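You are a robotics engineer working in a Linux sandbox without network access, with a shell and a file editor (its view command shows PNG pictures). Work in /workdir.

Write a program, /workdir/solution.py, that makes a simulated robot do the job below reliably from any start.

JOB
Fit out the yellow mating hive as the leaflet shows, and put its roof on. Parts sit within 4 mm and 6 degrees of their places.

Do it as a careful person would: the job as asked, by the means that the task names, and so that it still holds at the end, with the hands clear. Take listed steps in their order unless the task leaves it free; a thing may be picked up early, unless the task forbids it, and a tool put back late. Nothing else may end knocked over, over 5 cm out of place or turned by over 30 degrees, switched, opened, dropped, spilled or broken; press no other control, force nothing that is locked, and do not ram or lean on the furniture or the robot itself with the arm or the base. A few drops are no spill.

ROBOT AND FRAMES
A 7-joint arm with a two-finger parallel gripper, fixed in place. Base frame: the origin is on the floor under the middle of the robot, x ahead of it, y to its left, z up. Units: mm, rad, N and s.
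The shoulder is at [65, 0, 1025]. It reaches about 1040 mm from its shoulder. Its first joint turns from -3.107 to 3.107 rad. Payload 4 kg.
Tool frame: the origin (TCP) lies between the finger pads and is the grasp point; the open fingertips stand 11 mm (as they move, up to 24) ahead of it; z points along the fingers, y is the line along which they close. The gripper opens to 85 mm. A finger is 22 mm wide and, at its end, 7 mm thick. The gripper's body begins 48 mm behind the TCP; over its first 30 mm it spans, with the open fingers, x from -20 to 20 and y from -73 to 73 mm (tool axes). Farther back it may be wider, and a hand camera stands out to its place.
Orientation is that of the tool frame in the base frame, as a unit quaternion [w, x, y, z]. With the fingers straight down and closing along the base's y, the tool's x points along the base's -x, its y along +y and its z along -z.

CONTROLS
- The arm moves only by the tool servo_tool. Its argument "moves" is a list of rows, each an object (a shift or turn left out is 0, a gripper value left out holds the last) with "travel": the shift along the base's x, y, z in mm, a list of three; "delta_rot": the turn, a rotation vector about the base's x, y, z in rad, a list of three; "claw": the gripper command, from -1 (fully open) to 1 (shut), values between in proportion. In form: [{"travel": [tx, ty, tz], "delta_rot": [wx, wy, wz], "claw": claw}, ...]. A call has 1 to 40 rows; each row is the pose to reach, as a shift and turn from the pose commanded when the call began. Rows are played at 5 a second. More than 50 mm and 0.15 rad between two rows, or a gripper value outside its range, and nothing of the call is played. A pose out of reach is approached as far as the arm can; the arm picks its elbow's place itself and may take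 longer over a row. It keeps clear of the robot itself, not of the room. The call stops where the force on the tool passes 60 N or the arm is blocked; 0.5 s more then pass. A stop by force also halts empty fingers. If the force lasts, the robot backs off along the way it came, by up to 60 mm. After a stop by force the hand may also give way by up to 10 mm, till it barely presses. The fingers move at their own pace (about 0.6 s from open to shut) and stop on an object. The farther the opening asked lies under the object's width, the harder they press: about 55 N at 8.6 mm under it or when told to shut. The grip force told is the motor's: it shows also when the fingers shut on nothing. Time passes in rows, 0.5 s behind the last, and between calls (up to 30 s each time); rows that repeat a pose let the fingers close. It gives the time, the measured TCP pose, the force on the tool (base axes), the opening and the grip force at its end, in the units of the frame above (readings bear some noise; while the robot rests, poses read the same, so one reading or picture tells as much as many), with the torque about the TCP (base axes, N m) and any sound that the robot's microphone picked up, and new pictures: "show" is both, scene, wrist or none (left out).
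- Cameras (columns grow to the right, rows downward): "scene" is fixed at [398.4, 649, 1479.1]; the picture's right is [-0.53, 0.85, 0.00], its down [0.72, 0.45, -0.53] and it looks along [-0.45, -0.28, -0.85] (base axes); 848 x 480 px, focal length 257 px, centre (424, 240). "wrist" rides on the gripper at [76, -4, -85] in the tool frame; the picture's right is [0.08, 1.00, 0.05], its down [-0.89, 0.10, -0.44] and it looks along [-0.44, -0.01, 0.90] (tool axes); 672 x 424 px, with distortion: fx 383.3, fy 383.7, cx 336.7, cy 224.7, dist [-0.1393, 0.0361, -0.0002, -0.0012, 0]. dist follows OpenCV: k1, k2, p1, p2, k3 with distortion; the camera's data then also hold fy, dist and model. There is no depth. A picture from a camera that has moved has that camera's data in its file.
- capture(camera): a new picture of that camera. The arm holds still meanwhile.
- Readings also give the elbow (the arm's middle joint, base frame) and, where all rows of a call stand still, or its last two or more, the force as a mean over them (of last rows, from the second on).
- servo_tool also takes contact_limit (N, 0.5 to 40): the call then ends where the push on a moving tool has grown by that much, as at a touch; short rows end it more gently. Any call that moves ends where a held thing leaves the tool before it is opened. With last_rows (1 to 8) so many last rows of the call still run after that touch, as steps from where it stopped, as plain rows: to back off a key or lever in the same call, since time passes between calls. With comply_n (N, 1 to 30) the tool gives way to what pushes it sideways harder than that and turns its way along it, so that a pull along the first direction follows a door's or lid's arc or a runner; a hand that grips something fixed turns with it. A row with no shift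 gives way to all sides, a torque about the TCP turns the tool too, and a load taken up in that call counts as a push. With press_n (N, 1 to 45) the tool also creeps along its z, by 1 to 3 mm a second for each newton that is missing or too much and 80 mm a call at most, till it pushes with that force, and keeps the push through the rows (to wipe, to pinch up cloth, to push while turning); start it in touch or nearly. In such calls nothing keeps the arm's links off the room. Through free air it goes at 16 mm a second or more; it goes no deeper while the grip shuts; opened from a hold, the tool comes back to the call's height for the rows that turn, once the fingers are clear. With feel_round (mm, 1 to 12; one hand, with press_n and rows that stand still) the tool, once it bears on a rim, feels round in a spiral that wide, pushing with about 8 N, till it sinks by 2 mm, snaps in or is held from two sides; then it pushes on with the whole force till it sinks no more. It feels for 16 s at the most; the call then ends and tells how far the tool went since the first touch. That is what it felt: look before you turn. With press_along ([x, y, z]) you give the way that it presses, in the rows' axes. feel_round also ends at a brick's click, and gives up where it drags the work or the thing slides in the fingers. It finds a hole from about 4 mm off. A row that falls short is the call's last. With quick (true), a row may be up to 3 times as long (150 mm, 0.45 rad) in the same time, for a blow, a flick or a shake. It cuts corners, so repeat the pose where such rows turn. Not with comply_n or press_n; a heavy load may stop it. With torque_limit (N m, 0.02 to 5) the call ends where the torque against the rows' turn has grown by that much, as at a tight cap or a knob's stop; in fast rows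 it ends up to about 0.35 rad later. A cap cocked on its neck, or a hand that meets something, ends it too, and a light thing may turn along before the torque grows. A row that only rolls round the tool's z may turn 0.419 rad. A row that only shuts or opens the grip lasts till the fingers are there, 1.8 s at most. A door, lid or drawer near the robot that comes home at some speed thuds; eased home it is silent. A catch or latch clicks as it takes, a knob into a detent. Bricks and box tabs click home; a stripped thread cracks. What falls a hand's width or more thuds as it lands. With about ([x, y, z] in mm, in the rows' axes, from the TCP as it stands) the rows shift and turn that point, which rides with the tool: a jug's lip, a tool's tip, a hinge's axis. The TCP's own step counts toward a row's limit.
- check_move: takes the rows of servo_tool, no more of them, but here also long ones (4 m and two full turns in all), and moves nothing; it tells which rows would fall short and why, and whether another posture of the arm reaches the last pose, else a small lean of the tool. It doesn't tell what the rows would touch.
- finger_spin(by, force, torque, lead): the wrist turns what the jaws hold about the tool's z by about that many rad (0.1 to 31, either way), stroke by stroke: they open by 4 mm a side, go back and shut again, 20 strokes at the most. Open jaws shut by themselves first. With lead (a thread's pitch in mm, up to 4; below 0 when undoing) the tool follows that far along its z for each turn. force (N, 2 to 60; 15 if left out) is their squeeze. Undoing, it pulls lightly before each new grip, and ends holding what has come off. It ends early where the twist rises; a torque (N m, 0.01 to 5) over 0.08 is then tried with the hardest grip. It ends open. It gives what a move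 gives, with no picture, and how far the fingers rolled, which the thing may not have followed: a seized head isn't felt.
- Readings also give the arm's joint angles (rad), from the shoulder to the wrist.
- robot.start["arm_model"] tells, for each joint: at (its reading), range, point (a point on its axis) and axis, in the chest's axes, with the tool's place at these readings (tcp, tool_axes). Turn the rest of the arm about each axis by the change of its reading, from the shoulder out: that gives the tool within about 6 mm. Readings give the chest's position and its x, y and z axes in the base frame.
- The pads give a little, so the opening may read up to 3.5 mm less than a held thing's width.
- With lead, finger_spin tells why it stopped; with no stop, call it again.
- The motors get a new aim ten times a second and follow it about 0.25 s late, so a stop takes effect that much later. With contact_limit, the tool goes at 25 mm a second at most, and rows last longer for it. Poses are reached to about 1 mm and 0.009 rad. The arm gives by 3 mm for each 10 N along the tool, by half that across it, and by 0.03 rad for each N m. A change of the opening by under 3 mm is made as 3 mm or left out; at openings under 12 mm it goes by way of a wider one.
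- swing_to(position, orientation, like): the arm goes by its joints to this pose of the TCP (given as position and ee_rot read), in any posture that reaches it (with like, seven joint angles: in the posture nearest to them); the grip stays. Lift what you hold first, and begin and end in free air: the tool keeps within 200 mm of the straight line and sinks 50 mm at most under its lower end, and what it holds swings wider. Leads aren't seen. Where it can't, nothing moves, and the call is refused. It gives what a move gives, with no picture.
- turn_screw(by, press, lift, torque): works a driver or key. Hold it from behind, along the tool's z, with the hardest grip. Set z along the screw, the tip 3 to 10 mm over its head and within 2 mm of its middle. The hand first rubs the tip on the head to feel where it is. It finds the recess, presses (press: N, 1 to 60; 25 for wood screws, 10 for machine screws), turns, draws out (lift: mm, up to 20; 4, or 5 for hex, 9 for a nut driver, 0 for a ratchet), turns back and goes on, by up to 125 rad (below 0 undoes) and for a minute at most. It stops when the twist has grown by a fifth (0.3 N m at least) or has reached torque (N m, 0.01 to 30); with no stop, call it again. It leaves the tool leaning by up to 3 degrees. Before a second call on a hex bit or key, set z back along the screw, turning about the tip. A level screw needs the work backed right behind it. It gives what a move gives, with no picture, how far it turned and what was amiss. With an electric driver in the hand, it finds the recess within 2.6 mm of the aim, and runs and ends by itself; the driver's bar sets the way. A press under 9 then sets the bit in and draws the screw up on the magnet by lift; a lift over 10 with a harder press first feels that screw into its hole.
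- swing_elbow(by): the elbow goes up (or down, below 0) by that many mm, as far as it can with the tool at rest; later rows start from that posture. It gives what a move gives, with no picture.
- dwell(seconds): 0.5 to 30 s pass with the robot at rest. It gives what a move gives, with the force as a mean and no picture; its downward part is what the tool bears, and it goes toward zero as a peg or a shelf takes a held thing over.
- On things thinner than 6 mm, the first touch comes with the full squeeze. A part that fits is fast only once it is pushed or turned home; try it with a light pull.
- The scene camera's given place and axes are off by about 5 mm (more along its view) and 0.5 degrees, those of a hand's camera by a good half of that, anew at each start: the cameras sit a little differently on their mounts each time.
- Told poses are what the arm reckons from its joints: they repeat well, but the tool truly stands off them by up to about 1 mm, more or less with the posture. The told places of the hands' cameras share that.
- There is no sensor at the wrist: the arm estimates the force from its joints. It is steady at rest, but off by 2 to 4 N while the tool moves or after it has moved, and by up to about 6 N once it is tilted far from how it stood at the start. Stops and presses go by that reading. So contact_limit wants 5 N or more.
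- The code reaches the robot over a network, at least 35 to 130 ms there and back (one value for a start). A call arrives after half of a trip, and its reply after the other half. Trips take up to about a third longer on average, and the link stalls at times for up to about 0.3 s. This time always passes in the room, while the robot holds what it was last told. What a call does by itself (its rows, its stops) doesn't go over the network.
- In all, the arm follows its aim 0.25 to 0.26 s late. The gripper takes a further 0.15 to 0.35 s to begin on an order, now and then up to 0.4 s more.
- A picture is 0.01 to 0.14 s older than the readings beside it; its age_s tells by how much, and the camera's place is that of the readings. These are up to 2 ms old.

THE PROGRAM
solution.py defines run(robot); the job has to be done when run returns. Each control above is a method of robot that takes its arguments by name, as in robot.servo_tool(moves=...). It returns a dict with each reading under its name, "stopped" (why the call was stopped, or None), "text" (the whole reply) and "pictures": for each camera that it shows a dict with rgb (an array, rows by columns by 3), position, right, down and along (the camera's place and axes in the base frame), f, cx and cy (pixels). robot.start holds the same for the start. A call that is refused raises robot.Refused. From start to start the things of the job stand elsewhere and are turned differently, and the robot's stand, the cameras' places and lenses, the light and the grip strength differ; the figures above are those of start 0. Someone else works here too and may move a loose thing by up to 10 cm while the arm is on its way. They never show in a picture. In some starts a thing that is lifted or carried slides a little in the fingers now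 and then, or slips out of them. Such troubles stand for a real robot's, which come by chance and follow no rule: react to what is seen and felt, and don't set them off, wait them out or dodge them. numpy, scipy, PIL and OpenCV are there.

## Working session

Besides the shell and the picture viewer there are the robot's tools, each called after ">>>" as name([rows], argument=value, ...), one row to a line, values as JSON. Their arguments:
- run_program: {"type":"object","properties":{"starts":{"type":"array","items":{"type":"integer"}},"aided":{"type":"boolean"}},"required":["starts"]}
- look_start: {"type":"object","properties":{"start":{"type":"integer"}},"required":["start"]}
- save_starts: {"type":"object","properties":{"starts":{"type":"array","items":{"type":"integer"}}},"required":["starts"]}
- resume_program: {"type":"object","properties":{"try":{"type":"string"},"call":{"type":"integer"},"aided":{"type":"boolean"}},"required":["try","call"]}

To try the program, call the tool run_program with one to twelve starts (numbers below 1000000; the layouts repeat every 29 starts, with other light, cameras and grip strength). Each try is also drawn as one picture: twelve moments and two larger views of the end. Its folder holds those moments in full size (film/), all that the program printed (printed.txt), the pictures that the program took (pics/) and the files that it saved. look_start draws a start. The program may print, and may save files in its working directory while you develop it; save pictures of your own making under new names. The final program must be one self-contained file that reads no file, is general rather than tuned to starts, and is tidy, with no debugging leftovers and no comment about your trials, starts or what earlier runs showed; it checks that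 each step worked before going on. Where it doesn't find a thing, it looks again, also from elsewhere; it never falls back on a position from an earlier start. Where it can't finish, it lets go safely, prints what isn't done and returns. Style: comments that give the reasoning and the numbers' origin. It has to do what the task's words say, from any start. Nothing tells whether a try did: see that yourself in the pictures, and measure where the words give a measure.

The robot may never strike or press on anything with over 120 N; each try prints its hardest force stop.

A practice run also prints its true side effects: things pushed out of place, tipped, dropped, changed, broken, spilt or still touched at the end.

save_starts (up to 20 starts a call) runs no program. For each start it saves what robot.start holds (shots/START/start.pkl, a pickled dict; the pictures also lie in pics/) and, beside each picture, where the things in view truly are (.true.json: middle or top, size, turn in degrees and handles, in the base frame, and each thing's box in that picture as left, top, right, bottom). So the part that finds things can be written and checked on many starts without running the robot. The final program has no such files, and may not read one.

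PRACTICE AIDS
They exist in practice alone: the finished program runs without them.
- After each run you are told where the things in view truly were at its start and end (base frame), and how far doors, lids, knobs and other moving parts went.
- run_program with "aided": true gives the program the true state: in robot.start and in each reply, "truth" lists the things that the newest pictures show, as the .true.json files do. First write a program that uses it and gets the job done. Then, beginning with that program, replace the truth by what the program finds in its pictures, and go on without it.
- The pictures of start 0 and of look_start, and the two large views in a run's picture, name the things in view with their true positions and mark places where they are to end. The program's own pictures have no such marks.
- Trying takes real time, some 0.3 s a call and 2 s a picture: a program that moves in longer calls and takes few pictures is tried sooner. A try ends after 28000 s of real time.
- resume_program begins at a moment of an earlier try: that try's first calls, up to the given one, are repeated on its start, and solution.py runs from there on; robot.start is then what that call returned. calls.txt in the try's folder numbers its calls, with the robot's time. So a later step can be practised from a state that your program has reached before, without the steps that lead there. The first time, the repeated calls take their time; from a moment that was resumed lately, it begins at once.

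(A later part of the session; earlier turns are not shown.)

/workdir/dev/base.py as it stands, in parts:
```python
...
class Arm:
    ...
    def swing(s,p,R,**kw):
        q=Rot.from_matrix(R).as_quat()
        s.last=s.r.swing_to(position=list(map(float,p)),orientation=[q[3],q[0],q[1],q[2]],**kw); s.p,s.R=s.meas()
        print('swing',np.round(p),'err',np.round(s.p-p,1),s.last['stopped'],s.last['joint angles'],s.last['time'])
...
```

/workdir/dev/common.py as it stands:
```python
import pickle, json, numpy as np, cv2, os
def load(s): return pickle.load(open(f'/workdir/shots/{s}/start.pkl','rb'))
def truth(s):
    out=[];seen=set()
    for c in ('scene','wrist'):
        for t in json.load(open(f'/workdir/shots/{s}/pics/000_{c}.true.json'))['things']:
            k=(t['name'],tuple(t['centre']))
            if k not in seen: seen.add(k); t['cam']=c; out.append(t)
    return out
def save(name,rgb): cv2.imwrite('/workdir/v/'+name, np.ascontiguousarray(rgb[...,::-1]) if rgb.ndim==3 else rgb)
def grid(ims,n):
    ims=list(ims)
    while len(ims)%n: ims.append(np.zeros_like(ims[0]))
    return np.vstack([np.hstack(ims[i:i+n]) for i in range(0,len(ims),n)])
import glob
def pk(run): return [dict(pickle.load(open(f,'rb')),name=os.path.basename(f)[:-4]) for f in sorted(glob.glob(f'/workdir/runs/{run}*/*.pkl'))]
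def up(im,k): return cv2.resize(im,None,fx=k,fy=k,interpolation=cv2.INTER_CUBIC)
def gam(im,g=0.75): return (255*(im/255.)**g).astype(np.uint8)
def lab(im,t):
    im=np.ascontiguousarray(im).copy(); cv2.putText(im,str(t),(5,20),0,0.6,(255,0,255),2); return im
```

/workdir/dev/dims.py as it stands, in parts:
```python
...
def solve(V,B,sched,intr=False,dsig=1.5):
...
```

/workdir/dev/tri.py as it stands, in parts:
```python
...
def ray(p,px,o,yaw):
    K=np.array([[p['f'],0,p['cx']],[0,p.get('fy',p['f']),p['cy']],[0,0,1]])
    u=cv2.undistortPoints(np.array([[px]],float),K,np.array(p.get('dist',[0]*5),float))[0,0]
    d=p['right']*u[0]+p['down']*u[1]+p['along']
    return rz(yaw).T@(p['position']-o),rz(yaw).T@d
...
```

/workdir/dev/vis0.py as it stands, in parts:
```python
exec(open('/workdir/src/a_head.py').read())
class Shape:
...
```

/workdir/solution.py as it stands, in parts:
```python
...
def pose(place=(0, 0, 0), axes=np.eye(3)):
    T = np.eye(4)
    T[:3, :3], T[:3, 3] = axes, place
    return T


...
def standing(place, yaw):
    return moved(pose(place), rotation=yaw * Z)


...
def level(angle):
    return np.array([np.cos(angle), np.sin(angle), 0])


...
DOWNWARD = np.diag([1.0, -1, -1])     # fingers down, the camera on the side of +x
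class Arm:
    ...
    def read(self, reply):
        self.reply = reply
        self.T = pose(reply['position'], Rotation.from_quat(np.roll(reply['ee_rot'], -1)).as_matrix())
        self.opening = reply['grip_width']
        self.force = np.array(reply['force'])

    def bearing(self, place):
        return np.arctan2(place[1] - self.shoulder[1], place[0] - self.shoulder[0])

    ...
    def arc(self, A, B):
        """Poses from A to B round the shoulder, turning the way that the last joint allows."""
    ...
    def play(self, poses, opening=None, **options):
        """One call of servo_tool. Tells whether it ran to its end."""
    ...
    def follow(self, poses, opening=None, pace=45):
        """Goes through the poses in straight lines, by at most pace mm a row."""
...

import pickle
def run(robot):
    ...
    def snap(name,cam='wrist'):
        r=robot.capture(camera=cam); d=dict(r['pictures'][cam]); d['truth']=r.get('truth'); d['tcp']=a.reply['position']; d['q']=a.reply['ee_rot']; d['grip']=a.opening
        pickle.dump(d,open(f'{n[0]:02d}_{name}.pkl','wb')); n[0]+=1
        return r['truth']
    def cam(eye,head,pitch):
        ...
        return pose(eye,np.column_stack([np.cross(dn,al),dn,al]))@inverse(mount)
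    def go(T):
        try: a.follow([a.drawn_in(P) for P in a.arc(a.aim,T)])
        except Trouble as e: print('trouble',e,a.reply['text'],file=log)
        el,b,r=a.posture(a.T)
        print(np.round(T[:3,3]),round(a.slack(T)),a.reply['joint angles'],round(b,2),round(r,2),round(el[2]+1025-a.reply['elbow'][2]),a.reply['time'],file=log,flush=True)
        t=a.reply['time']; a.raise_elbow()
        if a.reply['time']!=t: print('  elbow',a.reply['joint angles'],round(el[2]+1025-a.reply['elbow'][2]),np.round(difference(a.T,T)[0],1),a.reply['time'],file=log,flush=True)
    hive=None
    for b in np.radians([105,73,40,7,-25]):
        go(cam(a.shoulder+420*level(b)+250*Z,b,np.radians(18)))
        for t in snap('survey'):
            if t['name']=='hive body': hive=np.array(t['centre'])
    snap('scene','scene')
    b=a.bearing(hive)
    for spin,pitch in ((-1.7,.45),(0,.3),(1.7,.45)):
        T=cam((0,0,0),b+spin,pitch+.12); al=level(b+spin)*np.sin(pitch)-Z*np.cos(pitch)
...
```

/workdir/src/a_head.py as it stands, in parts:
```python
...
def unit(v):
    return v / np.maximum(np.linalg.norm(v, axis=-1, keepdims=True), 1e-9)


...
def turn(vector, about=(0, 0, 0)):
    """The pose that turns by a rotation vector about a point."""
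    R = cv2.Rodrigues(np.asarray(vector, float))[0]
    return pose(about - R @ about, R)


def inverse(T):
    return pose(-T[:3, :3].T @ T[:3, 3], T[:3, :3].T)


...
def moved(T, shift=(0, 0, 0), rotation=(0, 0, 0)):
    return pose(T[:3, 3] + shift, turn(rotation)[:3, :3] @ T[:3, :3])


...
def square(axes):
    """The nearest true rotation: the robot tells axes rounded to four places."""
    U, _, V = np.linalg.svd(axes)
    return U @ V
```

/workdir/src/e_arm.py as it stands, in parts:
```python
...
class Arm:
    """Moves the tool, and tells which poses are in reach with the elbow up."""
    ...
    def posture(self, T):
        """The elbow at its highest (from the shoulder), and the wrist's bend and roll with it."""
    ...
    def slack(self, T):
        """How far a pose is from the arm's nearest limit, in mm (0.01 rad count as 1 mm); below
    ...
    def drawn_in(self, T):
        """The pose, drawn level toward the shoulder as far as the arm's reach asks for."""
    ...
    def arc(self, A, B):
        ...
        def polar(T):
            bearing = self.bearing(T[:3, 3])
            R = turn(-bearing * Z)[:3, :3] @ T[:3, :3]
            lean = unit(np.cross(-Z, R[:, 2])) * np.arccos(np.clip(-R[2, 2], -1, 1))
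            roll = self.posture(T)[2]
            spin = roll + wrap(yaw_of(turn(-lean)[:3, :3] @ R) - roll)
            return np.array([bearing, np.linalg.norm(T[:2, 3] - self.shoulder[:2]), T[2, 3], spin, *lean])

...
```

```bash
cd /workdir; cat runs/008*/log.txt; cd dev; python3 -c "
from common import *
P=[p for p in pk('008') if 'scene' not in p['name']]
save('a.png',up(grid([lab(p['rgb'],p['name']) for p in P],3),.75))"
```

```text
trouble the arm fell short of its aim time: 1.3
position: [-14.8, 376.4, 1067.2]
ee_rot: [0.0, -0.007, 1.0, 0.0]
force: [0.7, -1.2, -1.0]
wrist_torque: [0.28, 0.12, 0.13]
grip_width: 85.3
gripper_force: 0.1
joint angles: [1.571, 0.192, -0.237, 1.583, 0.045, 1.374, 1.344]
elbow: [65.0, 79.2, 1437.7]
out of reach, approached as far as the arm can: row 1 (row 1: the arm would meet the robot's body; short by 8.0 mm and 0.087 rad)
joints allow a turn about the tool's z of: [0.698, 0.0]
chest position: [-0.1, -0.2, 1024.8]
chest axes: [[1.0, 0.0, 0.0], [0.0, 1.0, 0.0], [0.0, 0.0, 1.0]]
[ -67.  467. 1180.] -31 [1.571, 0.192, -0.237, 1.583, 0.045, 1.374, 1.344] 1.37 1.39 1 1.3
trouble the arm fell short of its aim time: 2.2
position: [-14.9, 376.5, 1067.2]
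ee_rot: [0.0, -0.007, 1.0, 0.0]
force: [0.7, -1.2, -0.9]
wrist_torque: [0.28, 0.12, 0.12]
grip_width: 85.3
gripper_force: 0.0
joint angles: [1.571, 0.192, -0.237, 1.583, 0.045, 1.374, 1.344]
elbow: [65.0, 79.2, 1437.7]
out of reach, approached as far as the arm can: row 1 (row 1: the arm would meet the robot's body; short by 20.0 mm and 0.105 rad)
joints allow a turn about the tool's z of: [0.698, 0.0]
chest position: [-0.1, -0.2, 1024.8]
chest axes: [[1.0, 0.0, 0.0], [0.0, 1.0, 0.0], [0.0, 0.0, 1.0]]
[ 200.  463. 1180.] -31 [1.571, 0.192, -0.237, 1.583, 0.045, 1.374, 1.344] 1.37 1.39 1 2.2
trouble the arm fell short of its aim time: 3.2
position: [-14.8, 376.5, 1067.2]
ee_rot: [0.0, -0.007, 1.0, 0.0]
force: [0.9, -1.0, -1.1]
wrist_torque: [0.25, 0.16, 0.13]
grip_width: 85.3
gripper_force: 0.0
joint angles: [1.571, 0.192, -0.237, 1.583, 0.045, 1.374, 1.344]
elbow: [65.0, 79.2, 1437.7]
out of reach, approached as far as the arm can: row 1 (row 1: the arm would meet the robot's body; short by 34.0 mm and 0.052 rad)
joints allow a turn about the tool's z of: [0.698, 0.0]
chest position: [-0.1, -0.2, 1024.8]
chest axes: [[1.0, 0.0, 0.0], [0.0, 1.0, 0.0], [0.0, 0.0, 1.0]]
[ 430.  312. 1180.] -31 [1.571, 0.192, -0.237, 1.583, 0.045, 1.374, 1.344] 1.37 1.39 1 3.2
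trouble the arm fell short of its aim time: 4.3
position: [-14.8, 376.5, 1067.2]
ee_rot: [0.0, -0.007, 1.0, 0.0]
force: [0.8, -1.2, -0.8]
wrist_torque: [0.29, 0.15, 0.12]
grip_width: 85.3
gripper_force: 0.1
joint angles: [1.571, 0.192, -0.237, 1.583, 0.045, 1.374, 1.344]
elbow: [65.0, 79.2, 1437.7]
out of reach, approached as far as the arm can: row 1 (row 1: the arm would meet the robot's body; short by 33.0 mm and 0.0 rad)
joints allow a turn about the tool's z of: [0.698, 0.0]
chest position: [-0.1, -0.2, 1024.8]
chest axes: [[1.0, 0.0, 0.0], [0.0, 1.0, 0.0], [0.0, 0.0, 1.0]]
[ 540.   60. 1180.] -31 [1.571, 0.192, -0.237, 1.583, 0.045, 1.374, 1.344] 1.37 1.39 1 4.3
trouble the arm fell short of its aim time: 5.3
position: [-14.9, 376.4, 1067.2]
ee_rot: [0.0, -0.007, 1.0, 0.0]
force: [0.7, -1.2, -1.1]
wrist_torque: [0.27, 0.12, 0.13]
grip_width: 85.3
gripper_force: 0.1
joint angles: [1.571, 0.192, -0.237, 1.583, 0.045, 1.374, 1.344]
elbow: [65.0, 79.2, 1437.7]
out of reach, approached as far as the arm can: row 1 (row 1: the arm would meet the robot's body; short by 33.0 mm and 0.017 rad)
joints allow a turn about the tool's z of: [0.698, 0.0]
chest position: [-0.1, -0.2, 1024.8]
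chest axes: [[1.0, 0.0, 0.0], [0.0, 1.0, 0.0], [0.0, 0.0, 1.0]]
[ 499. -203. 1180.] -31 [1.571, 0.192, -0.237, 1.583, 0.045, 1.374, 1.344] 1.37 1.39 1 5.3
trouble stopped in row 1: the arm was blocked (arm near the robot's body); the commanded pose is now the measured one time: 6.2
position: [-14.9, 376.5, 1067.2]
ee_rot: [0.0, -0.007, 1.0, 0.0]
force: [0.8, -1.2, -0.8]
wrist_torque: [0.28, 0.15, 0.13]
grip_width: 85.3
gripper_force: 0.0
joint angles: [1.571, 0.192, -0.237, 1.583, 0.045, 1.374, 1.344]
elbow: [65.0, 79.2, 1437.7]
joints allow a turn about the tool's z of: [0.524, 0.0]
chest position: [-0.1, -0.2, 1024.8]
chest axes: [[1.0, 0.0, 0.0], [0.0, 1.0, 0.0], [0.0, 0.0, 1.0]]
stops so far: 1
stopped in row 1: the arm was blocked (arm near the robot's body); the commanded pose is now the measured one
[320. 526. 995.] 55 [1.571, 0.192, -0.237, 1.583, 0.045, 1.374, 1.344] 1.37 1.39 1 6.2
trouble the arm fell short of its aim time: 19.2
position: [237.8, 369.6, 931.4]
ee_rot: [-0.338, 0.666, -0.649, -0.146]
force: [-0.2, -2.6, -0.2]
wrist_torque: [0.44, -0.07, 0.23]
grip_width: 85.3
gripper_force: 0.1
joint angles: [0.604, 0.187, -0.483, 2.531, -3.068, 0.304, 0.469]
elbow: [124.9, 37.9, 1439.2]
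out of reach, approached as far as the arm can: row 7 (row 7: joint 4, 5 at its end (1 is at the shoulder); short by 7.0 mm and 0.105 rad)
joints allow a turn about the tool's z of: [3.491, -2.793]
chest position: [-0.1, -0.2, 1024.8]
chest axes: [[1.0, 0.0, 0.0], [0.0, 1.0, 0.0], [0.0, 0.0, 1.0]]
stops so far: 1
[269. 356. 912.] -92 [0.604, 0.187, -0.483, 2.531, -3.068, 0.304, 0.469] 0.32 0.15 2 19.2
[394. 478. 995.] 39 [0.593, 0.922, -0.949, 0.855, -2.56, -1.658, 1.393] 1.57 -1.39 43 23.2
  elbow [0.724, 0.817, -0.487, 0.867, -2.906, -1.581, 1.566] 12 [ 0.8 -0.1 -0.2] 24.9
```

View /workdir/v/a.png

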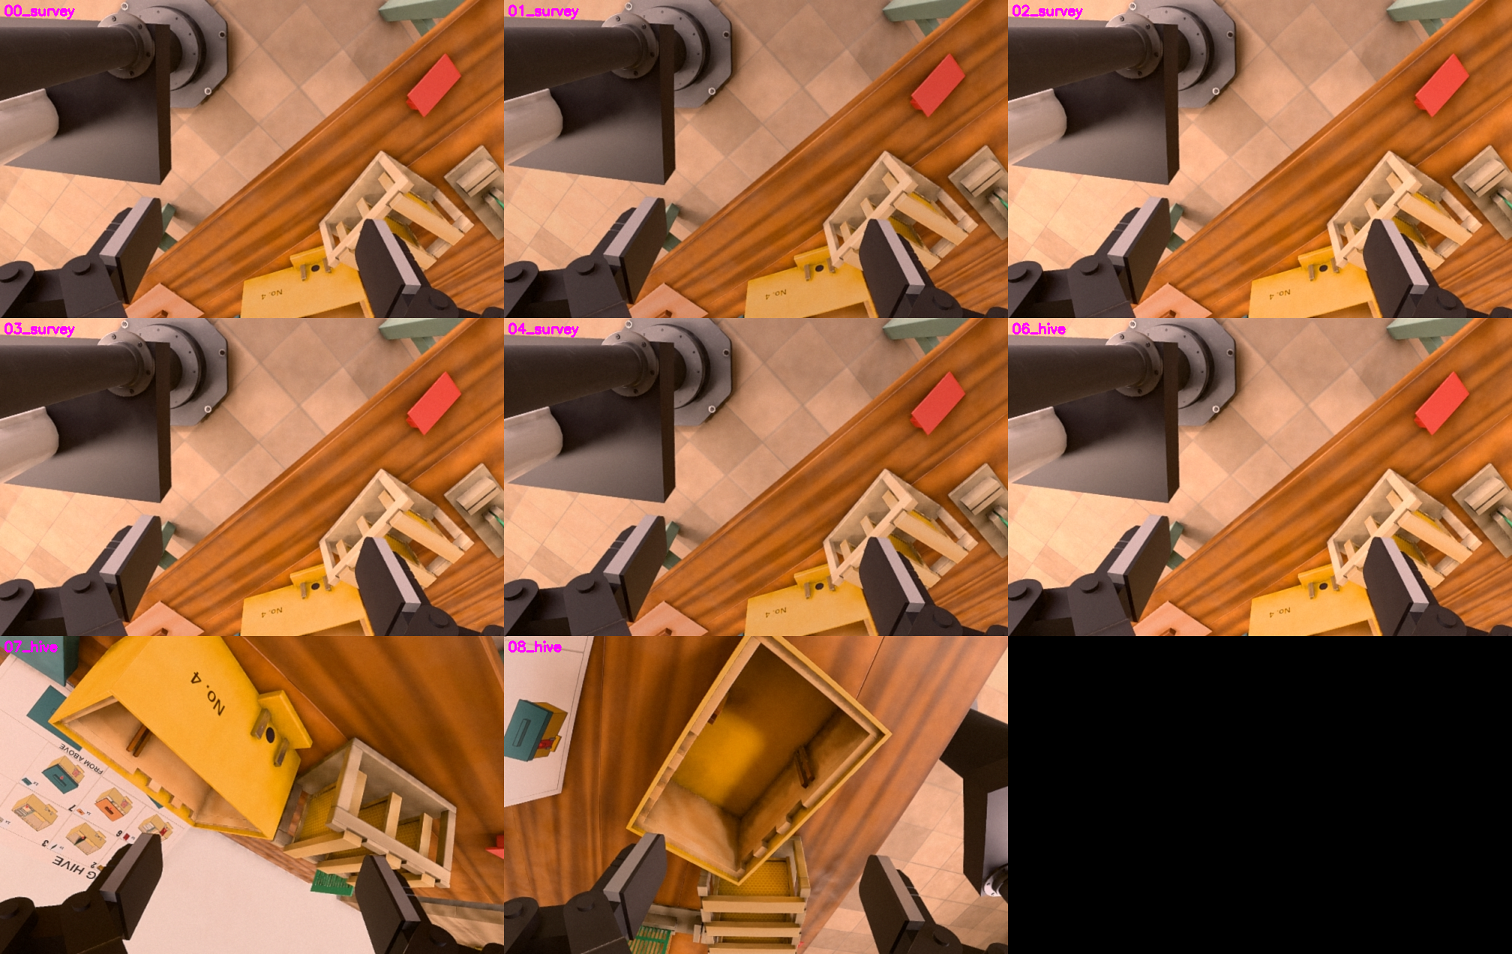

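```bash
cd /workdir; python3 - <<'E'
s=open('solution.py').read()
i=s.index("    hive=None")
open('dev/survey_tail.txt','w').write(s[s.index('import pickle'):])
s=s[:i].replace("return r['truth']","return")+'''
    b=a.bearing(a.T[:3,3])
    try: a.follow([pose(a.shoulder+520*level(b)-45*Z,a.T[:3,:3])])
    except Trouble as e: print(e,a.reply['text'],file=log)
    go(standing((520,-100,980),0)@pose(axes=DOWNWARD))
    for p,h in (((450,-50,1100),2.0),((560,180,1100),2.3)):
        z=level(h); R=np.column_stack([-Z,np.cross(z,-Z),z])
        try:
            a.read(robot.swing_to(position=list(p),orientation=np.roll(Rotation.from_matrix(R).as_quat(),1).tolist())); a.aim=a.T
        except robot.Refused as e: print(e,file=log)
        snap('boom')
'''
open('solution.py','w').write(s)
E
```

```text
(no output)
```

>>> run_program(starts=[0,3])

```text
start 0: the program ran to its end; ended at 14 s after 6 calls; force stops 0; side effects: none; picture: runs/009_start0/film.png
truly, at the start (base frame, mm): hive body middle [354.0, 497.0, 800.0], turned -60.0 degrees; wax frame middle [109.0, 611.0, 808.0], turned 155.0 degrees; wax frame middle [158.0, 589.0, 808.0], turned 155.0 degrees; wax frame middle [206.0, 567.0, 808.0], turned 155.0 degrees; queen excluder middle [137.0, 821.0, 796.0], turned -35.0 degrees; entrance slide middle [-52.0, 607.0, 747.0], turned 53.0 degrees; fondant feeder middle [688.0, 114.0, 788.0], turned -15.0 degrees; crown board middle [518.0, 184.0, 753.0], turned 140.0 degrees; hive roof middle [609.0, 362.0, 769.0], turned -38.0 degrees; frame stand middle [158.0, 589.0, 794.0], turned -25.0 degrees
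truly, at the end (base frame, mm): hive body middle [354.0, 497.0, 800.0], turned -60.0 degrees; wax frame middle [109.0, 611.0, 808.0], turned 155.0 degrees; wax frame middle [158.0, 589.0, 808.0], turned 155.0 degrees; wax frame middle [206.0, 567.0, 808.0], turned 155.0 degrees; queen excluder middle [137.0, 821.0, 796.0], turned -35.0 degrees; entrance slide middle [-52.0, 607.0, 747.0], turned 53.0 degrees; fondant feeder middle [688.0, 114.0, 788.0], turned -15.0 degrees; crown board middle [518.0, 184.0, 753.0], turned 140.0 degrees; hive roof middle [609.0, 362.0, 769.0], turned -38.0 degrees

start 3: the program ran to its end; ended at 14 s after 6 calls; force stops 0; side effects: none; picture: runs/009_start3/film.png
truly, at the start (base frame, mm): hive body middle [400.0, 400.0, 788.0], turned 38.0 degrees; wax frame middle [142.0, 567.0, 796.0], turned 128.0 degrees; wax frame middle [176.0, 524.0, 796.0], turned 128.0 degrees; wax frame middle [209.0, 482.0, 796.0], turned 128.0 degrees; queen excluder middle [90.0, 645.0, 785.0], turned -53.0 degrees; fondant feeder middle [771.0, -6.0, 777.0], turned 42.0 degrees; crown board middle [502.0, 94.0, 741.0], turned 125.0 degrees; hive roof middle [741.0, 298.0, 758.0], turned 38.0 degrees; frame stand middle [176.0, 524.0, 782.0], turned -52.0 degrees; slotted block middle [57.0, 621.0, 745.0], turned -53.0 degrees; mating hive leaflet middle [535.0, 689.0, 864.0], turned -36.0 degrees
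truly, at the end (base frame, mm): hive body middle [400.0, 400.0, 788.0], turned 38.0 degrees; wax frame middle [142.0, 567.0, 796.0], turned 128.0 degrees; wax frame middle [176.0, 524.0, 796.0], turned 128.0 degrees; wax frame middle [209.0, 482.0, 796.0], turned 128.0 degrees; queen excluder middle [90.0, 645.0, 785.0], turned -53.0 degrees; fondant feeder middle [771.0, -6.0, 777.0], turned 42.0 degrees; crown board middle [502.0, 94.0, 741.0], turned 125.0 degrees; hive roof middle [741.0, 298.0, 758.0], turned 38.0 degrees
```

```bash
cd /workdir; cat runs/009*/log.txt; cd dev; python3 -c "
from common import *
P=[p for p in pk('009') if 'scene' not in p['name']]
save('a.png',grid([lab(p['rgb'],p['name']) for p in P],2))"
```

```text
[ 520. -100.  980.] 77 [0.248, 0.499, 0.724, 1.529, -0.344, 1.244, 0.524] 1.19 0.21 14 7.4
it found no way there; nothing moved
[ 520. -100.  980.] 77 [0.333, 0.531, 0.873, 1.536, -0.417, 1.269, 0.597] 1.19 0.21 22 7.2
it found no way there; nothing moved
```

View /workdir/v/a.png

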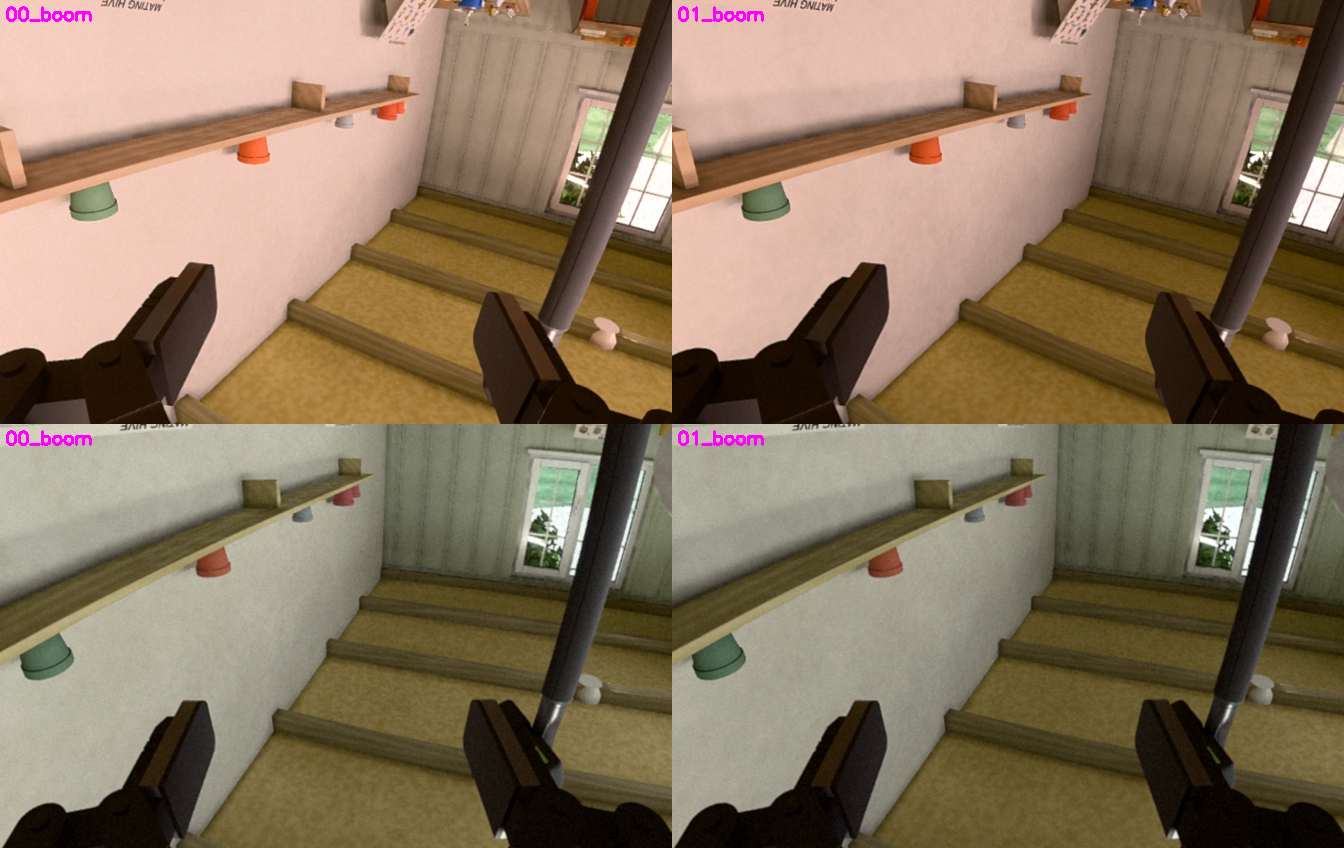

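```bash
cd /workdir/dev; python3 - <<'E'
from tri import *
A=np.zeros((3,3));b=np.zeros(3)
for s,px in ((2,(462,146)),(5,(575,166)),(10,(669,236)),(16,(637,163)),(13,(351,96)),(19,(361,268))):
    c,d=ray(load(s)['pictures']['scene'],px,np.zeros(3),0); d/=np.linalg.norm(d); M=np.eye(3)-np.outer(d,d);A+=M;b+=M@c
print(np.linalg.solve(A,b))
E
cd ..; python3 - <<'E'
s=open('solution.py').read()
i=s.index("    b=a.bearing(a.T[:3,3])")
s=s[:i]+'''
    b=a.bearing(a.T[:3,3])
    try: a.follow([pose(a.shoulder+520*level(b)-45*Z,a.T[:3,:3])])
    except Trouble as e: print(e,a.reply['text'],file=log)
    def at(az,r,z): az=np.radians(az); return standing(a.shoulder*[1,1,0]+r*level(az)+z*Z,az)@pose(axes=DOWNWARD)
    for r in (320,450,600,700):
        go(at(70,r,930))
        for az in (90,95,100,105,110,115,120,125,130):
            ok=a.play(a.arc(a.aim,at(az,r,930)))
            print(r,az,ok,a.reply['joint angles'],a.reply['elbow'],[l for l in a.reply['text'].split('\\n') if 'row' in l],file=log)
            if not ok: break
        go(at(70,r,930))
'''
open('solution.py','w').write(s)
E
```

```text
[-54.89105175 173.99642383 749.58135632]
```

>>> run_program(starts=[17])

```text
start 17: the program ran to its end; ended at 62 s after 44 calls; force stops 0; side effects: none; picture: runs/010_start17/film.png
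truly, at the start (base frame, mm): hive body middle [280.0, 417.0, 801.0], turned 81.0 degrees; wax frame middle [58.0, 604.0, 808.0], turned 152.0 degrees; wax frame middle [103.0, 580.0, 808.0], turned 152.0 degrees; wax frame middle [148.0, 556.0, 808.0], turned 152.0 degrees; queen excluder middle [5.0, 731.0, 797.0], turned -40.0 degrees; entrance slide middle [-201.0, 574.0, 750.0], turned 48.0 degrees; fondant feeder middle [620.0, 141.0, 789.0], turned 61.0 degrees; crown board middle [455.0, 204.0, 756.0], turned -40.0 degrees; hive roof middle [566.0, 336.0, 771.0], turned 148.0 degrees
truly, at the end (base frame, mm): hive body middle [280.0, 417.0, 801.0], turned 81.0 degrees; wax frame middle [58.0, 604.0, 808.0], turned 152.0 degrees; wax frame middle [103.0, 580.0, 808.0], turned 152.0 degrees; wax frame middle [148.0, 556.0, 808.0], turned 152.0 degrees; queen excluder middle [5.0, 731.0, 797.0], turned -40.0 degrees; entrance slide middle [-201.0, 574.0, 750.0], turned 48.0 degrees; crown board middle [455.0, 204.0, 756.0], turned -40.0 degrees; hive roof middle [566.0, 336.0, 771.0], turned 148.0 degrees; mating hive leaflet middle [405.0, 740.0, 871.0], turned -49.0 degrees; frame stand middle [103.0, 580.0, 795.0], turned -28.0 degrees; slotted block middle [-20.0, 702.0, 760.0], turned -40.0 degrees
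```

```bash
cd /workdir; cat runs/010*/log.txt
```

```text
[169. 301. 930.] 59 [1.367, 0.18, 0.176, 2.08, -0.045, 0.883, 0.056] 0.88 0.0 0 5.2
320 90 True [1.611, 0.182, 0.049, 2.073, -0.01, 0.887, 0.019] [62.0, 77.2, 1438.9] []
320 95 True [1.66, 0.183, 0.003, 2.072, 0.0, 0.887, 0.002] [58.8, 77.1, 1438.9] []
320 100 True [1.651, 0.187, -0.105, 2.07, 0.024, 0.887, -0.021] [59.2, 77.9, 1438.0] []
320 105 True [1.442, 0.215, -0.457, 2.059, 0.122, 0.894, -0.133] [77.2, 86.0, 1435.9] []
320 110 True [1.3, 0.26, -0.744, 2.054, 0.223, 0.908, -0.248] [95.0, 97.9, 1433.1] []
320 115 True [1.196, 0.342, -1.019, 2.049, 0.365, 0.941, -0.405] [118.0, 123.0, 1423.0] []
320 120 True [1.176, 0.431, -1.21, 2.047, 0.487, 0.991, -0.538] [134.1, 153.0, 1410.1] []
320 125 True [1.215, 0.518, -1.34, 2.047, 0.593, 1.049, -0.667] [141.1, 187.0, 1393.0] []
320 130 True [1.276, 0.641, -1.482, 2.046, 0.712, 1.143, -0.812] [142.0, 231.9, 1366.0] []
[169. 301. 930.] 59 [0.227, 0.62, -1.459, 2.046, 0.691, 1.126, -0.784] 0.88 0.0 68 18.5
  elbow [0.62, 0.257, -0.721, 2.054, 0.216, 0.906, -0.237] 6 [ 0.  -0.1  0. ] 20.8
[214. 423. 930.] 72 [0.805, 0.536, -0.632, 1.651, 0.349, 1.075, -0.316] 1.03 -0.0 16 22.2
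450 90 True [1.11, 0.557, -0.712, 1.649, 0.403, 1.091, -0.367] [162.8, 192.8, 1384.0] []
450 95 True [1.18, 0.56, -0.731, 1.655, 0.415, 1.087, -0.379] [149.9, 201.1, 1384.0] []
450 100 True [1.257, 0.564, -0.752, 1.658, 0.428, 1.091, -0.386] [135.1, 208.1, 1382.9] []
450 105 True [1.333, 0.572, -0.77, 1.655, 0.438, 1.096, -0.396] [120.0, 216.0, 1380.9] []
450 110 True [1.408, 0.576, -0.789, 1.655, 0.449, 1.1, -0.407] [104.0, 221.0, 1379.9] []
450 115 True [1.487, 0.583, -0.806, 1.655, 0.461, 1.103, -0.417] [87.0, 225.9, 1379.1] []
450 120 True [1.564, 0.59, -0.826, 1.655, 0.471, 1.108, -0.422] [69.2, 230.1, 1377.1] []
450 125 True [1.642, 0.597, -0.841, 1.653, 0.483, 1.114, -0.435] [51.0, 232.0, 1376.0] []
450 130 True [1.684, 0.635, -0.941, 1.653, 0.559, 1.147, -0.504] [40.0, 244.9, 1366.2] []
[214. 423. 930.] 72 [0.757, 0.55, -0.707, 1.66, 0.398, 1.077, -0.358] 1.02 0.0 19 33.2
[265. 564. 930.] 66 [0.958, 0.86, -0.613, 1.042, 0.459, 1.361, -0.265] 1.3 0.0 22 35.3
600 90 True [1.286, 0.88, -0.681, 1.038, 0.52, 1.379, -0.304] [157.0, 307.0, 1296.1] []
600 95 True [1.368, 0.88, -0.691, 1.038, 0.522, 1.382, -0.304] [131.0, 314.1, 1296.0] []
600 100 True [1.452, 0.883, -0.698, 1.038, 0.527, 1.382, -0.307] [104.9, 318.9, 1295.0] []
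600 105 True [1.539, 0.883, -0.705, 1.04, 0.536, 1.384, -0.309] [77.2, 321.9, 1295.0] []
600 110 True [1.614, 0.892, -0.738, 1.04, 0.562, 1.391, -0.326] [52.9, 325.1, 1291.9] []
600 115 True [1.7, 0.895, -0.745, 1.037, 0.567, 1.395, -0.326] [25.0, 324.0, 1290.9] []
600 120 True [1.785, 0.899, -0.752, 1.035, 0.572, 1.398, -0.328] [-2.0, 320.0, 1290.1] []
600 125 True [1.861, 0.904, -0.78, 1.037, 0.595, 1.403, -0.344] [-27.0, 315.9, 1288.1] []
600 130 True [1.922, 0.934, -0.878, 1.035, 0.675, 1.433, -0.386] [-48.1, 317.9, 1279.0] []
[265. 564. 930.] 66 [0.913, 0.89, -0.735, 1.042, 0.552, 1.384, -0.319] 1.3 0.01 31 48.5
  elbow [1.119, 0.796, -0.218, 1.052, 0.157, 1.307, -0.091] 4 [-0.7  0.3 -0.5] 50.3
[299. 658. 930.] -9 [1.192, 1.122, -0.187, 0.36, 0.169, 1.669, -0.035] 1.67 -0.0 2 51.5
700 90 True [1.559, 1.208, -0.187, 0.162, 0.185, 1.773, -0.019] [69.9, 393.0, 1176.1] []
700 95 True [1.644, 1.203, -0.188, 0.176, 0.183, 1.766, -0.023] [37.0, 391.9, 1177.1] []
700 100 True [1.731, 1.203, -0.188, 0.176, 0.183, 1.766, -0.017] [3.0, 387.9, 1177.0] []
700 105 True [1.819, 1.206, -0.188, 0.168, 0.182, 1.772, -0.019] [-31.0, 382.0, 1176.0] []
700 110 True [1.89, 1.215, -0.463, 0.171, 0.449, 1.773, -0.051] [-58.1, 375.0, 1174.2] []
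700 115 False [1.895, 1.223, -0.461, 0.154, 0.447, 1.78, -0.038] [-60.1, 376.1, 1171.2] ["out of reach, approached as far as the arm can: row 1 (row 1: the arm would meet the robot's body; short by 28.0 mm and 0.035 rad)"]
[299. 658. 930.] -9 [1.148, 1.136, -0.442, 0.36, 0.391, 1.679, -0.08] 1.66 0.0 8 61.6
```

```bash
cd /workdir; python3 - <<'E'
s=open('src/a_head.py').read()
s=s.replace('''def inverse(T):''','''def swing(a, b):
    """The least rotation vector that takes the direction a to the direction b."""
    return unit(np.cross(a, b)) * np.arccos(np.clip(unit(a) @ unit(b), -1, 1))


def inverse(T):''')
open('src/a_head.py','w').write(s)
s=open('src/e_arm.py').read()
s=s.replace("lean = unit(np.cross(-Z, R[:, 2])) * np.arccos(np.clip(-R[2, 2], -1, 1))","lean = swing(-Z, R[:, 2])")
open('src/e_arm.py','w').write(s)
E
cat src/a_head.py src/b_shapes.py src/e_arm.py > solution.py; cat >> solution.py <<'E'
import pickle
def run(robot):
    log=open('log.txt','w')
    a=Arm(robot); w=robot.start['pictures']['wrist']
    mount=inverse(a.T)@pose(w['position'],square(np.column_stack([w['right'],w['down'],w['along']])))
    n=[0]
    def snap(name,cam='wrist'):
        r=robot.capture(camera=cam); d=dict(r['pictures'][cam]); d['truth']=r.get('truth'); d['tcp']=a.reply['position']; d['q']=a.reply['ee_rot']; d['grip']=a.opening
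        pickle.dump(d,open(f'{n[0]:02d}_{name}.pkl','wb')); n[0]+=1
        return r['truth']
    gaze=mount[:3,:3]@unit(np.array([0,-.13,1]))
    def cam(eye,d,head):
        T=turn(swing(-Z,d))@turn(head*Z)@pose(axes=DOWNWARD)@turn(swing(gaze,Z))
        return moved(T,eye-T[:3,:3]@mount[:3,3])
    def go(T):
        for k in range(3):
            try: a.follow([a.drawn_in(P) for P in a.arc(a.aim,T)]); break
            except Trouble as e:
                print('trouble',e,[l for l in a.reply['text'].split('\n') if 'row' in l],file=log)
                if k==0: a.read(robot.swing_elbow(by=-30.)); a.aim=a.T; print(a.reply['joint angles'],file=log)
                else: a.play([moved(a.T,40*level(a.bearing(a.T[:3,3]))-20*Z)])
        el,b,r=a.posture(a.T)
        print(np.round(T[:3,3]),round(a.slack(T)),a.reply['joint angles'],round(b,2),round(r,2),round(el[2]+1025-a.reply['elbow'][2]),a.reply['time'],file=log,flush=True)
    TT={}
    for b in np.radians([-25,7,39,71,103]):
        go(cam(a.shoulder+420*level(b)+250*Z,level(b)*.42-Z,b))
        for t in snap('survey'): TT[t['name']]=np.array(t['centre'])
    snap('scene','scene')
    for name,dist,opts in (('entrance slide',260,((-.9,.7),(.9,.7))),('hive body',310,((1.7,.4),(0,.3),(-1.7,.4)))):
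      if name not in TT: continue
      c=TT[name]; b=a.bearing(c)
      for spin,pitch in opts:
        for k in range(40):
            d=unit(level(b+spin)*pitch-Z+level(b)*.05*k); T=cam(c-dist*d,d,b+spin)
            T=moved(T,-d*max(0,(900-T[2,3])/-d[2]))
            if a.slack(T)>0: break
        else: print('none',name,spin,file=log); continue
        go(T); snap(name.split()[-1])
E
```

```text
(no output)
```

>>> run_program(starts=[0,10,15,18], aided=true)

```text
start 0: the program ran to its end; ended at 42 s after 28 calls; force stops 0; side effects: none; picture: runs/011_start0/film.png
truly, at the start (base frame, mm): hive body middle [354.0, 497.0, 800.0], turned -60.0 degrees; wax frame middle [109.0, 611.0, 808.0], turned 155.0 degrees; wax frame middle [158.0, 589.0, 808.0], turned 155.0 degrees; wax frame middle [206.0, 567.0, 808.0], turned 155.0 degrees; queen excluder middle [137.0, 821.0, 796.0], turned -35.0 degrees; entrance slide middle [-52.0, 607.0, 747.0], turned 53.0 degrees; fondant feeder middle [688.0, 114.0, 788.0], turned -15.0 degrees; crown board middle [518.0, 184.0, 753.0], turned 140.0 degrees; hive roof middle [609.0, 362.0, 769.0], turned -38.0 degrees; frame stand middle [158.0, 589.0, 794.0], turned -25.0 degrees
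truly, at the end (base frame, mm): hive body middle [354.0, 497.0, 800.0], turned -60.0 degrees; wax frame middle [109.0, 611.0, 808.0], turned 155.0 degrees; wax frame middle [158.0, 589.0, 808.0], turned 155.0 degrees; wax frame middle [206.0, 567.0, 808.0], turned 155.0 degrees; queen excluder middle [137.0, 821.0, 796.0], turned -35.0 degrees; fondant feeder middle [688.0, 114.0, 788.0], turned -15.0 degrees; crown board middle [518.0, 184.0, 753.0], turned 140.0 degrees; hive roof middle [609.0, 362.0, 769.0], turned -38.0 degrees; frame stand middle [158.0, 589.0, 794.0], turned -25.0 degrees; slotted block middle [113.0, 788.0, 757.0], turned -35.0 degrees; mating hive leaflet middle [598.0, 674.0, 867.0], turned -52.0 degrees

start 10: the program ran to its end; ended at 48 s after 31 calls; force stops 0; side effects: none; picture: runs/011_start10/film.png
truly, at the start (base frame, mm): hive body middle [439.0, 344.0, 792.0], turned -58.0 degrees; wax frame middle [175.0, 434.0, 800.0], turned 119.0 degrees; wax frame middle [200.0, 388.0, 800.0], turned 119.0 degrees; wax frame middle [226.0, 341.0, 800.0], turned 119.0 degrees; queen excluder middle [162.0, 724.0, 788.0], turned -29.0 degrees; entrance slide middle [100.0, 575.0, 741.0], turned -11.0 degrees; fondant feeder middle [517.0, -176.0, 780.0], turned -106.0 degrees; crown board middle [475.0, 37.0, 745.0], turned -60.0 degrees; hive roof middle [711.0, 135.0, 761.0], turned 116.0 degrees; frame stand middle [200.0, 388.0, 786.0], turned -61.0 degrees; mating hive leaflet middle [650.0, 568.0, 879.0], turned -59.0 degrees
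truly, at the end (base frame, mm): hive body middle [439.0, 344.0, 792.0], turned -58.0 degrees; wax frame middle [175.0, 434.0, 800.0], turned 119.0 degrees; wax frame middle [200.0, 388.0, 800.0], turned 119.0 degrees; wax frame middle [226.0, 341.0, 800.0], turned 119.0 degrees; queen excluder middle [162.0, 724.0, 788.0], turned -29.0 degrees; fondant feeder middle [517.0, -176.0, 780.0], turned -106.0 degrees; crown board middle [475.0, 37.0, 745.0], turned -60.0 degrees; hive roof middle [711.0, 135.0, 761.0], turned 116.0 degrees; frame stand middle [200.0, 388.0, 786.0], turned -61.0 degrees; mating hive leaflet middle [650.0, 568.0, 879.0], turned -59.0 degrees; slotted block middle [159.0, 688.0, 749.0], turned -31.0 degrees

start 15: the program ran to its end; ended at 47 s after 28 calls; force stops 0; side effects: none; picture: runs/011_start15/film.png
truly, at the start (base frame, mm): hive body middle [452.0, 398.0, 785.0], turned -44.0 degrees; wax frame middle [183.0, 462.0, 793.0], turned 136.0 degrees; wax frame middle [220.0, 427.0, 793.0], turned 136.0 degrees; wax frame middle [257.0, 391.0, 793.0], turned 136.0 degrees; queen excluder middle [136.0, 680.0, 782.0], turned -36.0 degrees; entrance slide middle [96.0, 721.0, 737.0], turned -83.0 degrees; fondant feeder middle [714.0, -117.0, 774.0], turned 13.0 degrees; crown board middle [447.0, 57.0, 740.0], turned -36.0 degrees; hive roof middle [643.0, 129.0, 756.0], turned 119.0 degrees; mating hive leaflet middle [709.0, 461.0, 860.0], turned -49.0 degrees; frame stand middle [220.0, 427.0, 780.0], turned -44.0 degrees
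truly, at the end (base frame, mm): hive body middle [452.0, 398.0, 785.0], turned -44.0 degrees; wax frame middle [183.0, 462.0, 793.0], turned 136.0 degrees; wax frame middle [220.0, 427.0, 793.0], turned 136.0 degrees; wax frame middle [257.0, 391.0, 793.0], turned 136.0 degrees; queen excluder middle [136.0, 680.0, 782.0], turned -36.0 degrees; entrance slide middle [96.0, 721.0, 737.0], turned -83.0 degrees; fondant feeder middle [714.0, -117.0, 774.0], turned 13.0 degrees; crown board middle [447.0, 57.0, 740.0], turned -36.0 degrees; hive roof middle [643.0, 129.0, 756.0], turned 119.0 degrees; frame stand middle [220.0, 427.0, 780.0], turned -44.0 degrees; mating hive leaflet middle [709.0, 461.0, 860.0], turned -49.0 degrees; slotted block middle [113.0, 648.0, 744.0], turned -36.0 degrees

start 18: the program ran to its end; ended at 41 s after 26 calls; force stops 0; side effects: none; picture: runs/011_start18/film.png
truly, at the start (base frame, mm): hive body middle [493.0, 405.0, 796.0], turned 152.0 degrees; wax frame middle [211.0, 497.0, 804.0], turned -43.0 degrees; wax frame middle [249.0, 462.0, 804.0], turned 137.0 degrees; wax frame middle [286.0, 426.0, 804.0], turned 137.0 degrees; queen excluder middle [174.0, 708.0, 793.0], turned -58.0 degrees; entrance slide middle [106.0, 753.0, 751.0], turned -35.0 degrees; fondant feeder middle [570.0, 46.0, 785.0], turned -108.0 degrees; crown board middle [420.0, 200.0, 751.0], turned 137.0 degrees; hive roof middle [699.0, 164.0, 767.0], turned -47.0 degrees; frame stand middle [249.0, 462.0, 791.0], turned -43.0 degrees
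truly, at the end (base frame, mm): hive body middle [493.0, 405.0, 796.0], turned 152.0 degrees; wax frame middle [211.0, 497.0, 804.0], turned -43.0 degrees; wax frame middle [249.0, 462.0, 804.0], turned 137.0 degrees; wax frame middle [286.0, 426.0, 804.0], turned 137.0 degrees; queen excluder middle [174.0, 708.0, 793.0], turned -58.0 degrees; fondant feeder middle [570.0, 46.0, 785.0], turned -108.0 degrees; crown board middle [420.0, 200.0, 751.0], turned 137.0 degrees; hive roof middle [699.0, 164.0, 767.0], turned -47.0 degrees; frame stand middle [249.0, 462.0, 791.0], turned -43.0 degrees; mating hive leaflet middle [568.0, 699.0, 873.0], turned -45.0 degrees; slotted block middle [140.0, 688.0, 755.0], turned -58.0 degrees
```

```bash
cd /workdir; cat runs/011_start0/log.txt; grep -h -A1 -E "trouble|none" runs/011_start1*/log.txt; cd dev; python3 -c "
from common import *
P=[p for p in pk('011_start10') if 'scene' not in p['name']]+[p for p in pk('011_start15') if 'slide' in p['name']]
save('a.png',up(grid([lab(p['rgb'],p['name']) for p in P],3),.75))"
```

```text
trouble stopped in row 1: the arm was blocked (arm near the robot's body); the commanded pose is now the measured one ["stopped in row 1: the arm was blocked (arm near the robot's body); the commanded pose is now the measured one"]
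[1.573, 0.19, -0.234, 1.585, 0.045, 1.37, 1.33]
trouble stopped in row 1: the arm was blocked (arm near the robot's body); the commanded pose is now the measured one ["stopped in row 1: the arm was blocked (arm near the robot's body); the commanded pose is now the measured one"]
[ 437. -182. 1160.] 41 [0.295, -0.3, 0.508, 1.951, 0.421, 0.773, -0.391] 0.72 -0.02 6 11.3
[ 476.   45. 1160.] 41 [0.579, -0.26, 0.328, 1.944, 0.26, 0.742, -0.243] 0.72 -0.04 2 13.3
[ 389.  259. 1160.] 41 [0.869, -0.243, 0.138, 1.944, 0.124, 0.717, -0.108] 0.71 -0.02 0 15.3
[ 202.  394. 1160.] 41 [1.154, -0.234, -0.07, 1.937, 0.009, 0.712, -0.002] 0.71 -0.06 0 17.3
[ -29.  409. 1160.] 41 [1.059, -0.269, -0.518, 1.923, -0.34, 0.757, 0.351] 0.72 -0.03 4 20.1
trouble the arm fell short of its aim ["out of reach, approached as far as the arm can: row 1 (row 1: the arm would meet the robot's body; short by 19.0 mm and 0.07 rad)"]
[0.834, -0.312, -0.646, 1.92, -0.485, 0.801, 0.494]
trouble the arm fell short of its aim ["out of reach, approached as far as the arm can: row 1 (row 1: the arm would meet the robot's body; short by 16.0 mm and 0.052 rad)"]
trouble the arm fell short of its aim ["out of reach, approached as far as the arm can: row 1 (row 1: the arm would meet the robot's body; short by 18.0 mm and 0.07 rad)"]
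[-155.  481.  900.] 38 [0.902, -0.094, -0.798, 1.888, -0.166, 0.604, 0.164] 0.6 -0.05 1 26.4
[ 94. 536. 900.] 36 [0.497, 0.988, -0.909, 1.703, -0.356, 0.668, 1.829] 1.1 2.41 70 30.3
[465. 456. 974.] 2 [0.442, 1.176, -0.672, 0.435, -0.065, 1.873, 1.901] 1.93 2.05 18 33.1
none hive body 0
[253. 558. 974.] 10 [1.635, 1.052, 0.415, 0.625, 0.286, 1.812, -2.011] 1.87 -2.13 6 42.0
trouble the arm fell short of its aim ["out of reach, approached as far as the arm can: row 6 (row 6: the arm would meet the robot's body; short by 34.0 mm and 0.087 rad)"]
[0.887, -0.297, -0.599, 1.904, -0.344, 0.817, 0.335]
trouble the arm fell short of its aim ["out of reach, approached as far as the arm can: row 1 (row 1: the arm would meet the robot's body; short by 31.0 mm and 0.07 rad)"]
trouble the arm fell short of its aim ["out of reach, approached as far as the arm can: row 2 (row 2: the arm would meet the robot's body; short by 25.0 mm and 0.035 rad)"]
[ -34.  399. 1159.] 43 [1.038, -0.211, -0.593, 1.906, -0.223, 0.723, 0.206] 0.71 -0.12 4 20.6
trouble the arm fell short of its aim ["out of reach, approached as far as the arm can: row 1 (row 1: the arm would meet the robot's body; short by 14.0 mm and 0.07 rad)"]
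[1.038, -0.211, -0.595, 1.904, -0.222, 0.723, 0.206]
trouble the arm fell short of its aim ["out of reach, approached as far as the arm can: row 1 (row 1: the arm would meet the robot's body; short by 14.0 mm and 0.07 rad)"]
trouble the arm fell short of its aim ["out of reach, approached as far as the arm can: row 2 (row 2: the arm would meet the robot's body; short by 6.0 mm and 0.035 rad)"]
[-47. 476. 900.] 36 [2.777, -0.08, 0.846, 1.925, 0.414, 0.661, -0.501] 0.64 -0.4 1 29.3
trouble the arm fell short of its aim ["out of reach, approached as far as the arm can: row 5 (row 5: the arm would meet the robot's body; short by 10.0 mm and 0.017 rad)"]
[2.48, 0.117, 1.161, 1.993, -0.674, 0.675, 0.972]
--
none hive body 0
[368. 450. 965.] 16 [1.583, 1.08, 1.065, 0.866, -0.232, 1.74, -1.772] 1.8 -2.21 55 48.4
--
trouble the arm fell short of its aim ["out of reach, approached as far as the arm can: row 4 (row 4: the arm would meet the robot's body; short by 20.0 mm and 0.07 rad)"]
[3.049, -0.211, 0.974, 1.923, 0.567, 0.822, -0.716]
trouble the arm fell short of its aim ["out of reach, approached as far as the arm can: row 1 (row 1: the arm would meet the robot's body; short by 9.0 mm and 0.035 rad)"]
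trouble the arm fell short of its aim ["out of reach, approached as far as the arm can: row 1 (row 1: the arm would meet the robot's body; short by 19.0 mm and 0.07 rad)"]
[-49. 614. 900.] 62 [3.044, -0.148, 1.005, 1.923, 0.538, 0.787, -0.735] 0.72 -0.53 3 25.2
trouble the arm fell short of its aim ["out of reach, approached as far as the arm can: row 3 (row 3: the arm would meet the robot's body; short by 20.0 mm and 0.052 rad)"]
[3.044, 0.037, 1.389, 1.902, -0.087, 0.668, 0.058]
--
trouble the arm fell short of its aim ["out of reach, approached as far as the arm can: row 1 (row 1: the arm would meet the robot's body; short by 18.0 mm and 0.052 rad)"]
[0.897, -0.279, -0.63, 1.883, -0.429, 0.876, 0.401]
trouble the arm fell short of its aim ["out of reach, approached as far as the arm can: row 1 (row 1: the arm would meet the robot's body; short by 21.0 mm and 0.07 rad)"]
trouble the arm fell short of its aim ["out of reach, approached as far as the arm can: row 1 (row 1: the arm would meet the robot's body; short by 21.0 mm and 0.07 rad)"]
[-41. 661. 900.] 74 [1.154, -0.094, -0.579, 1.859, -0.159, 0.714, 0.127] 0.71 -0.01 1 23.0
```

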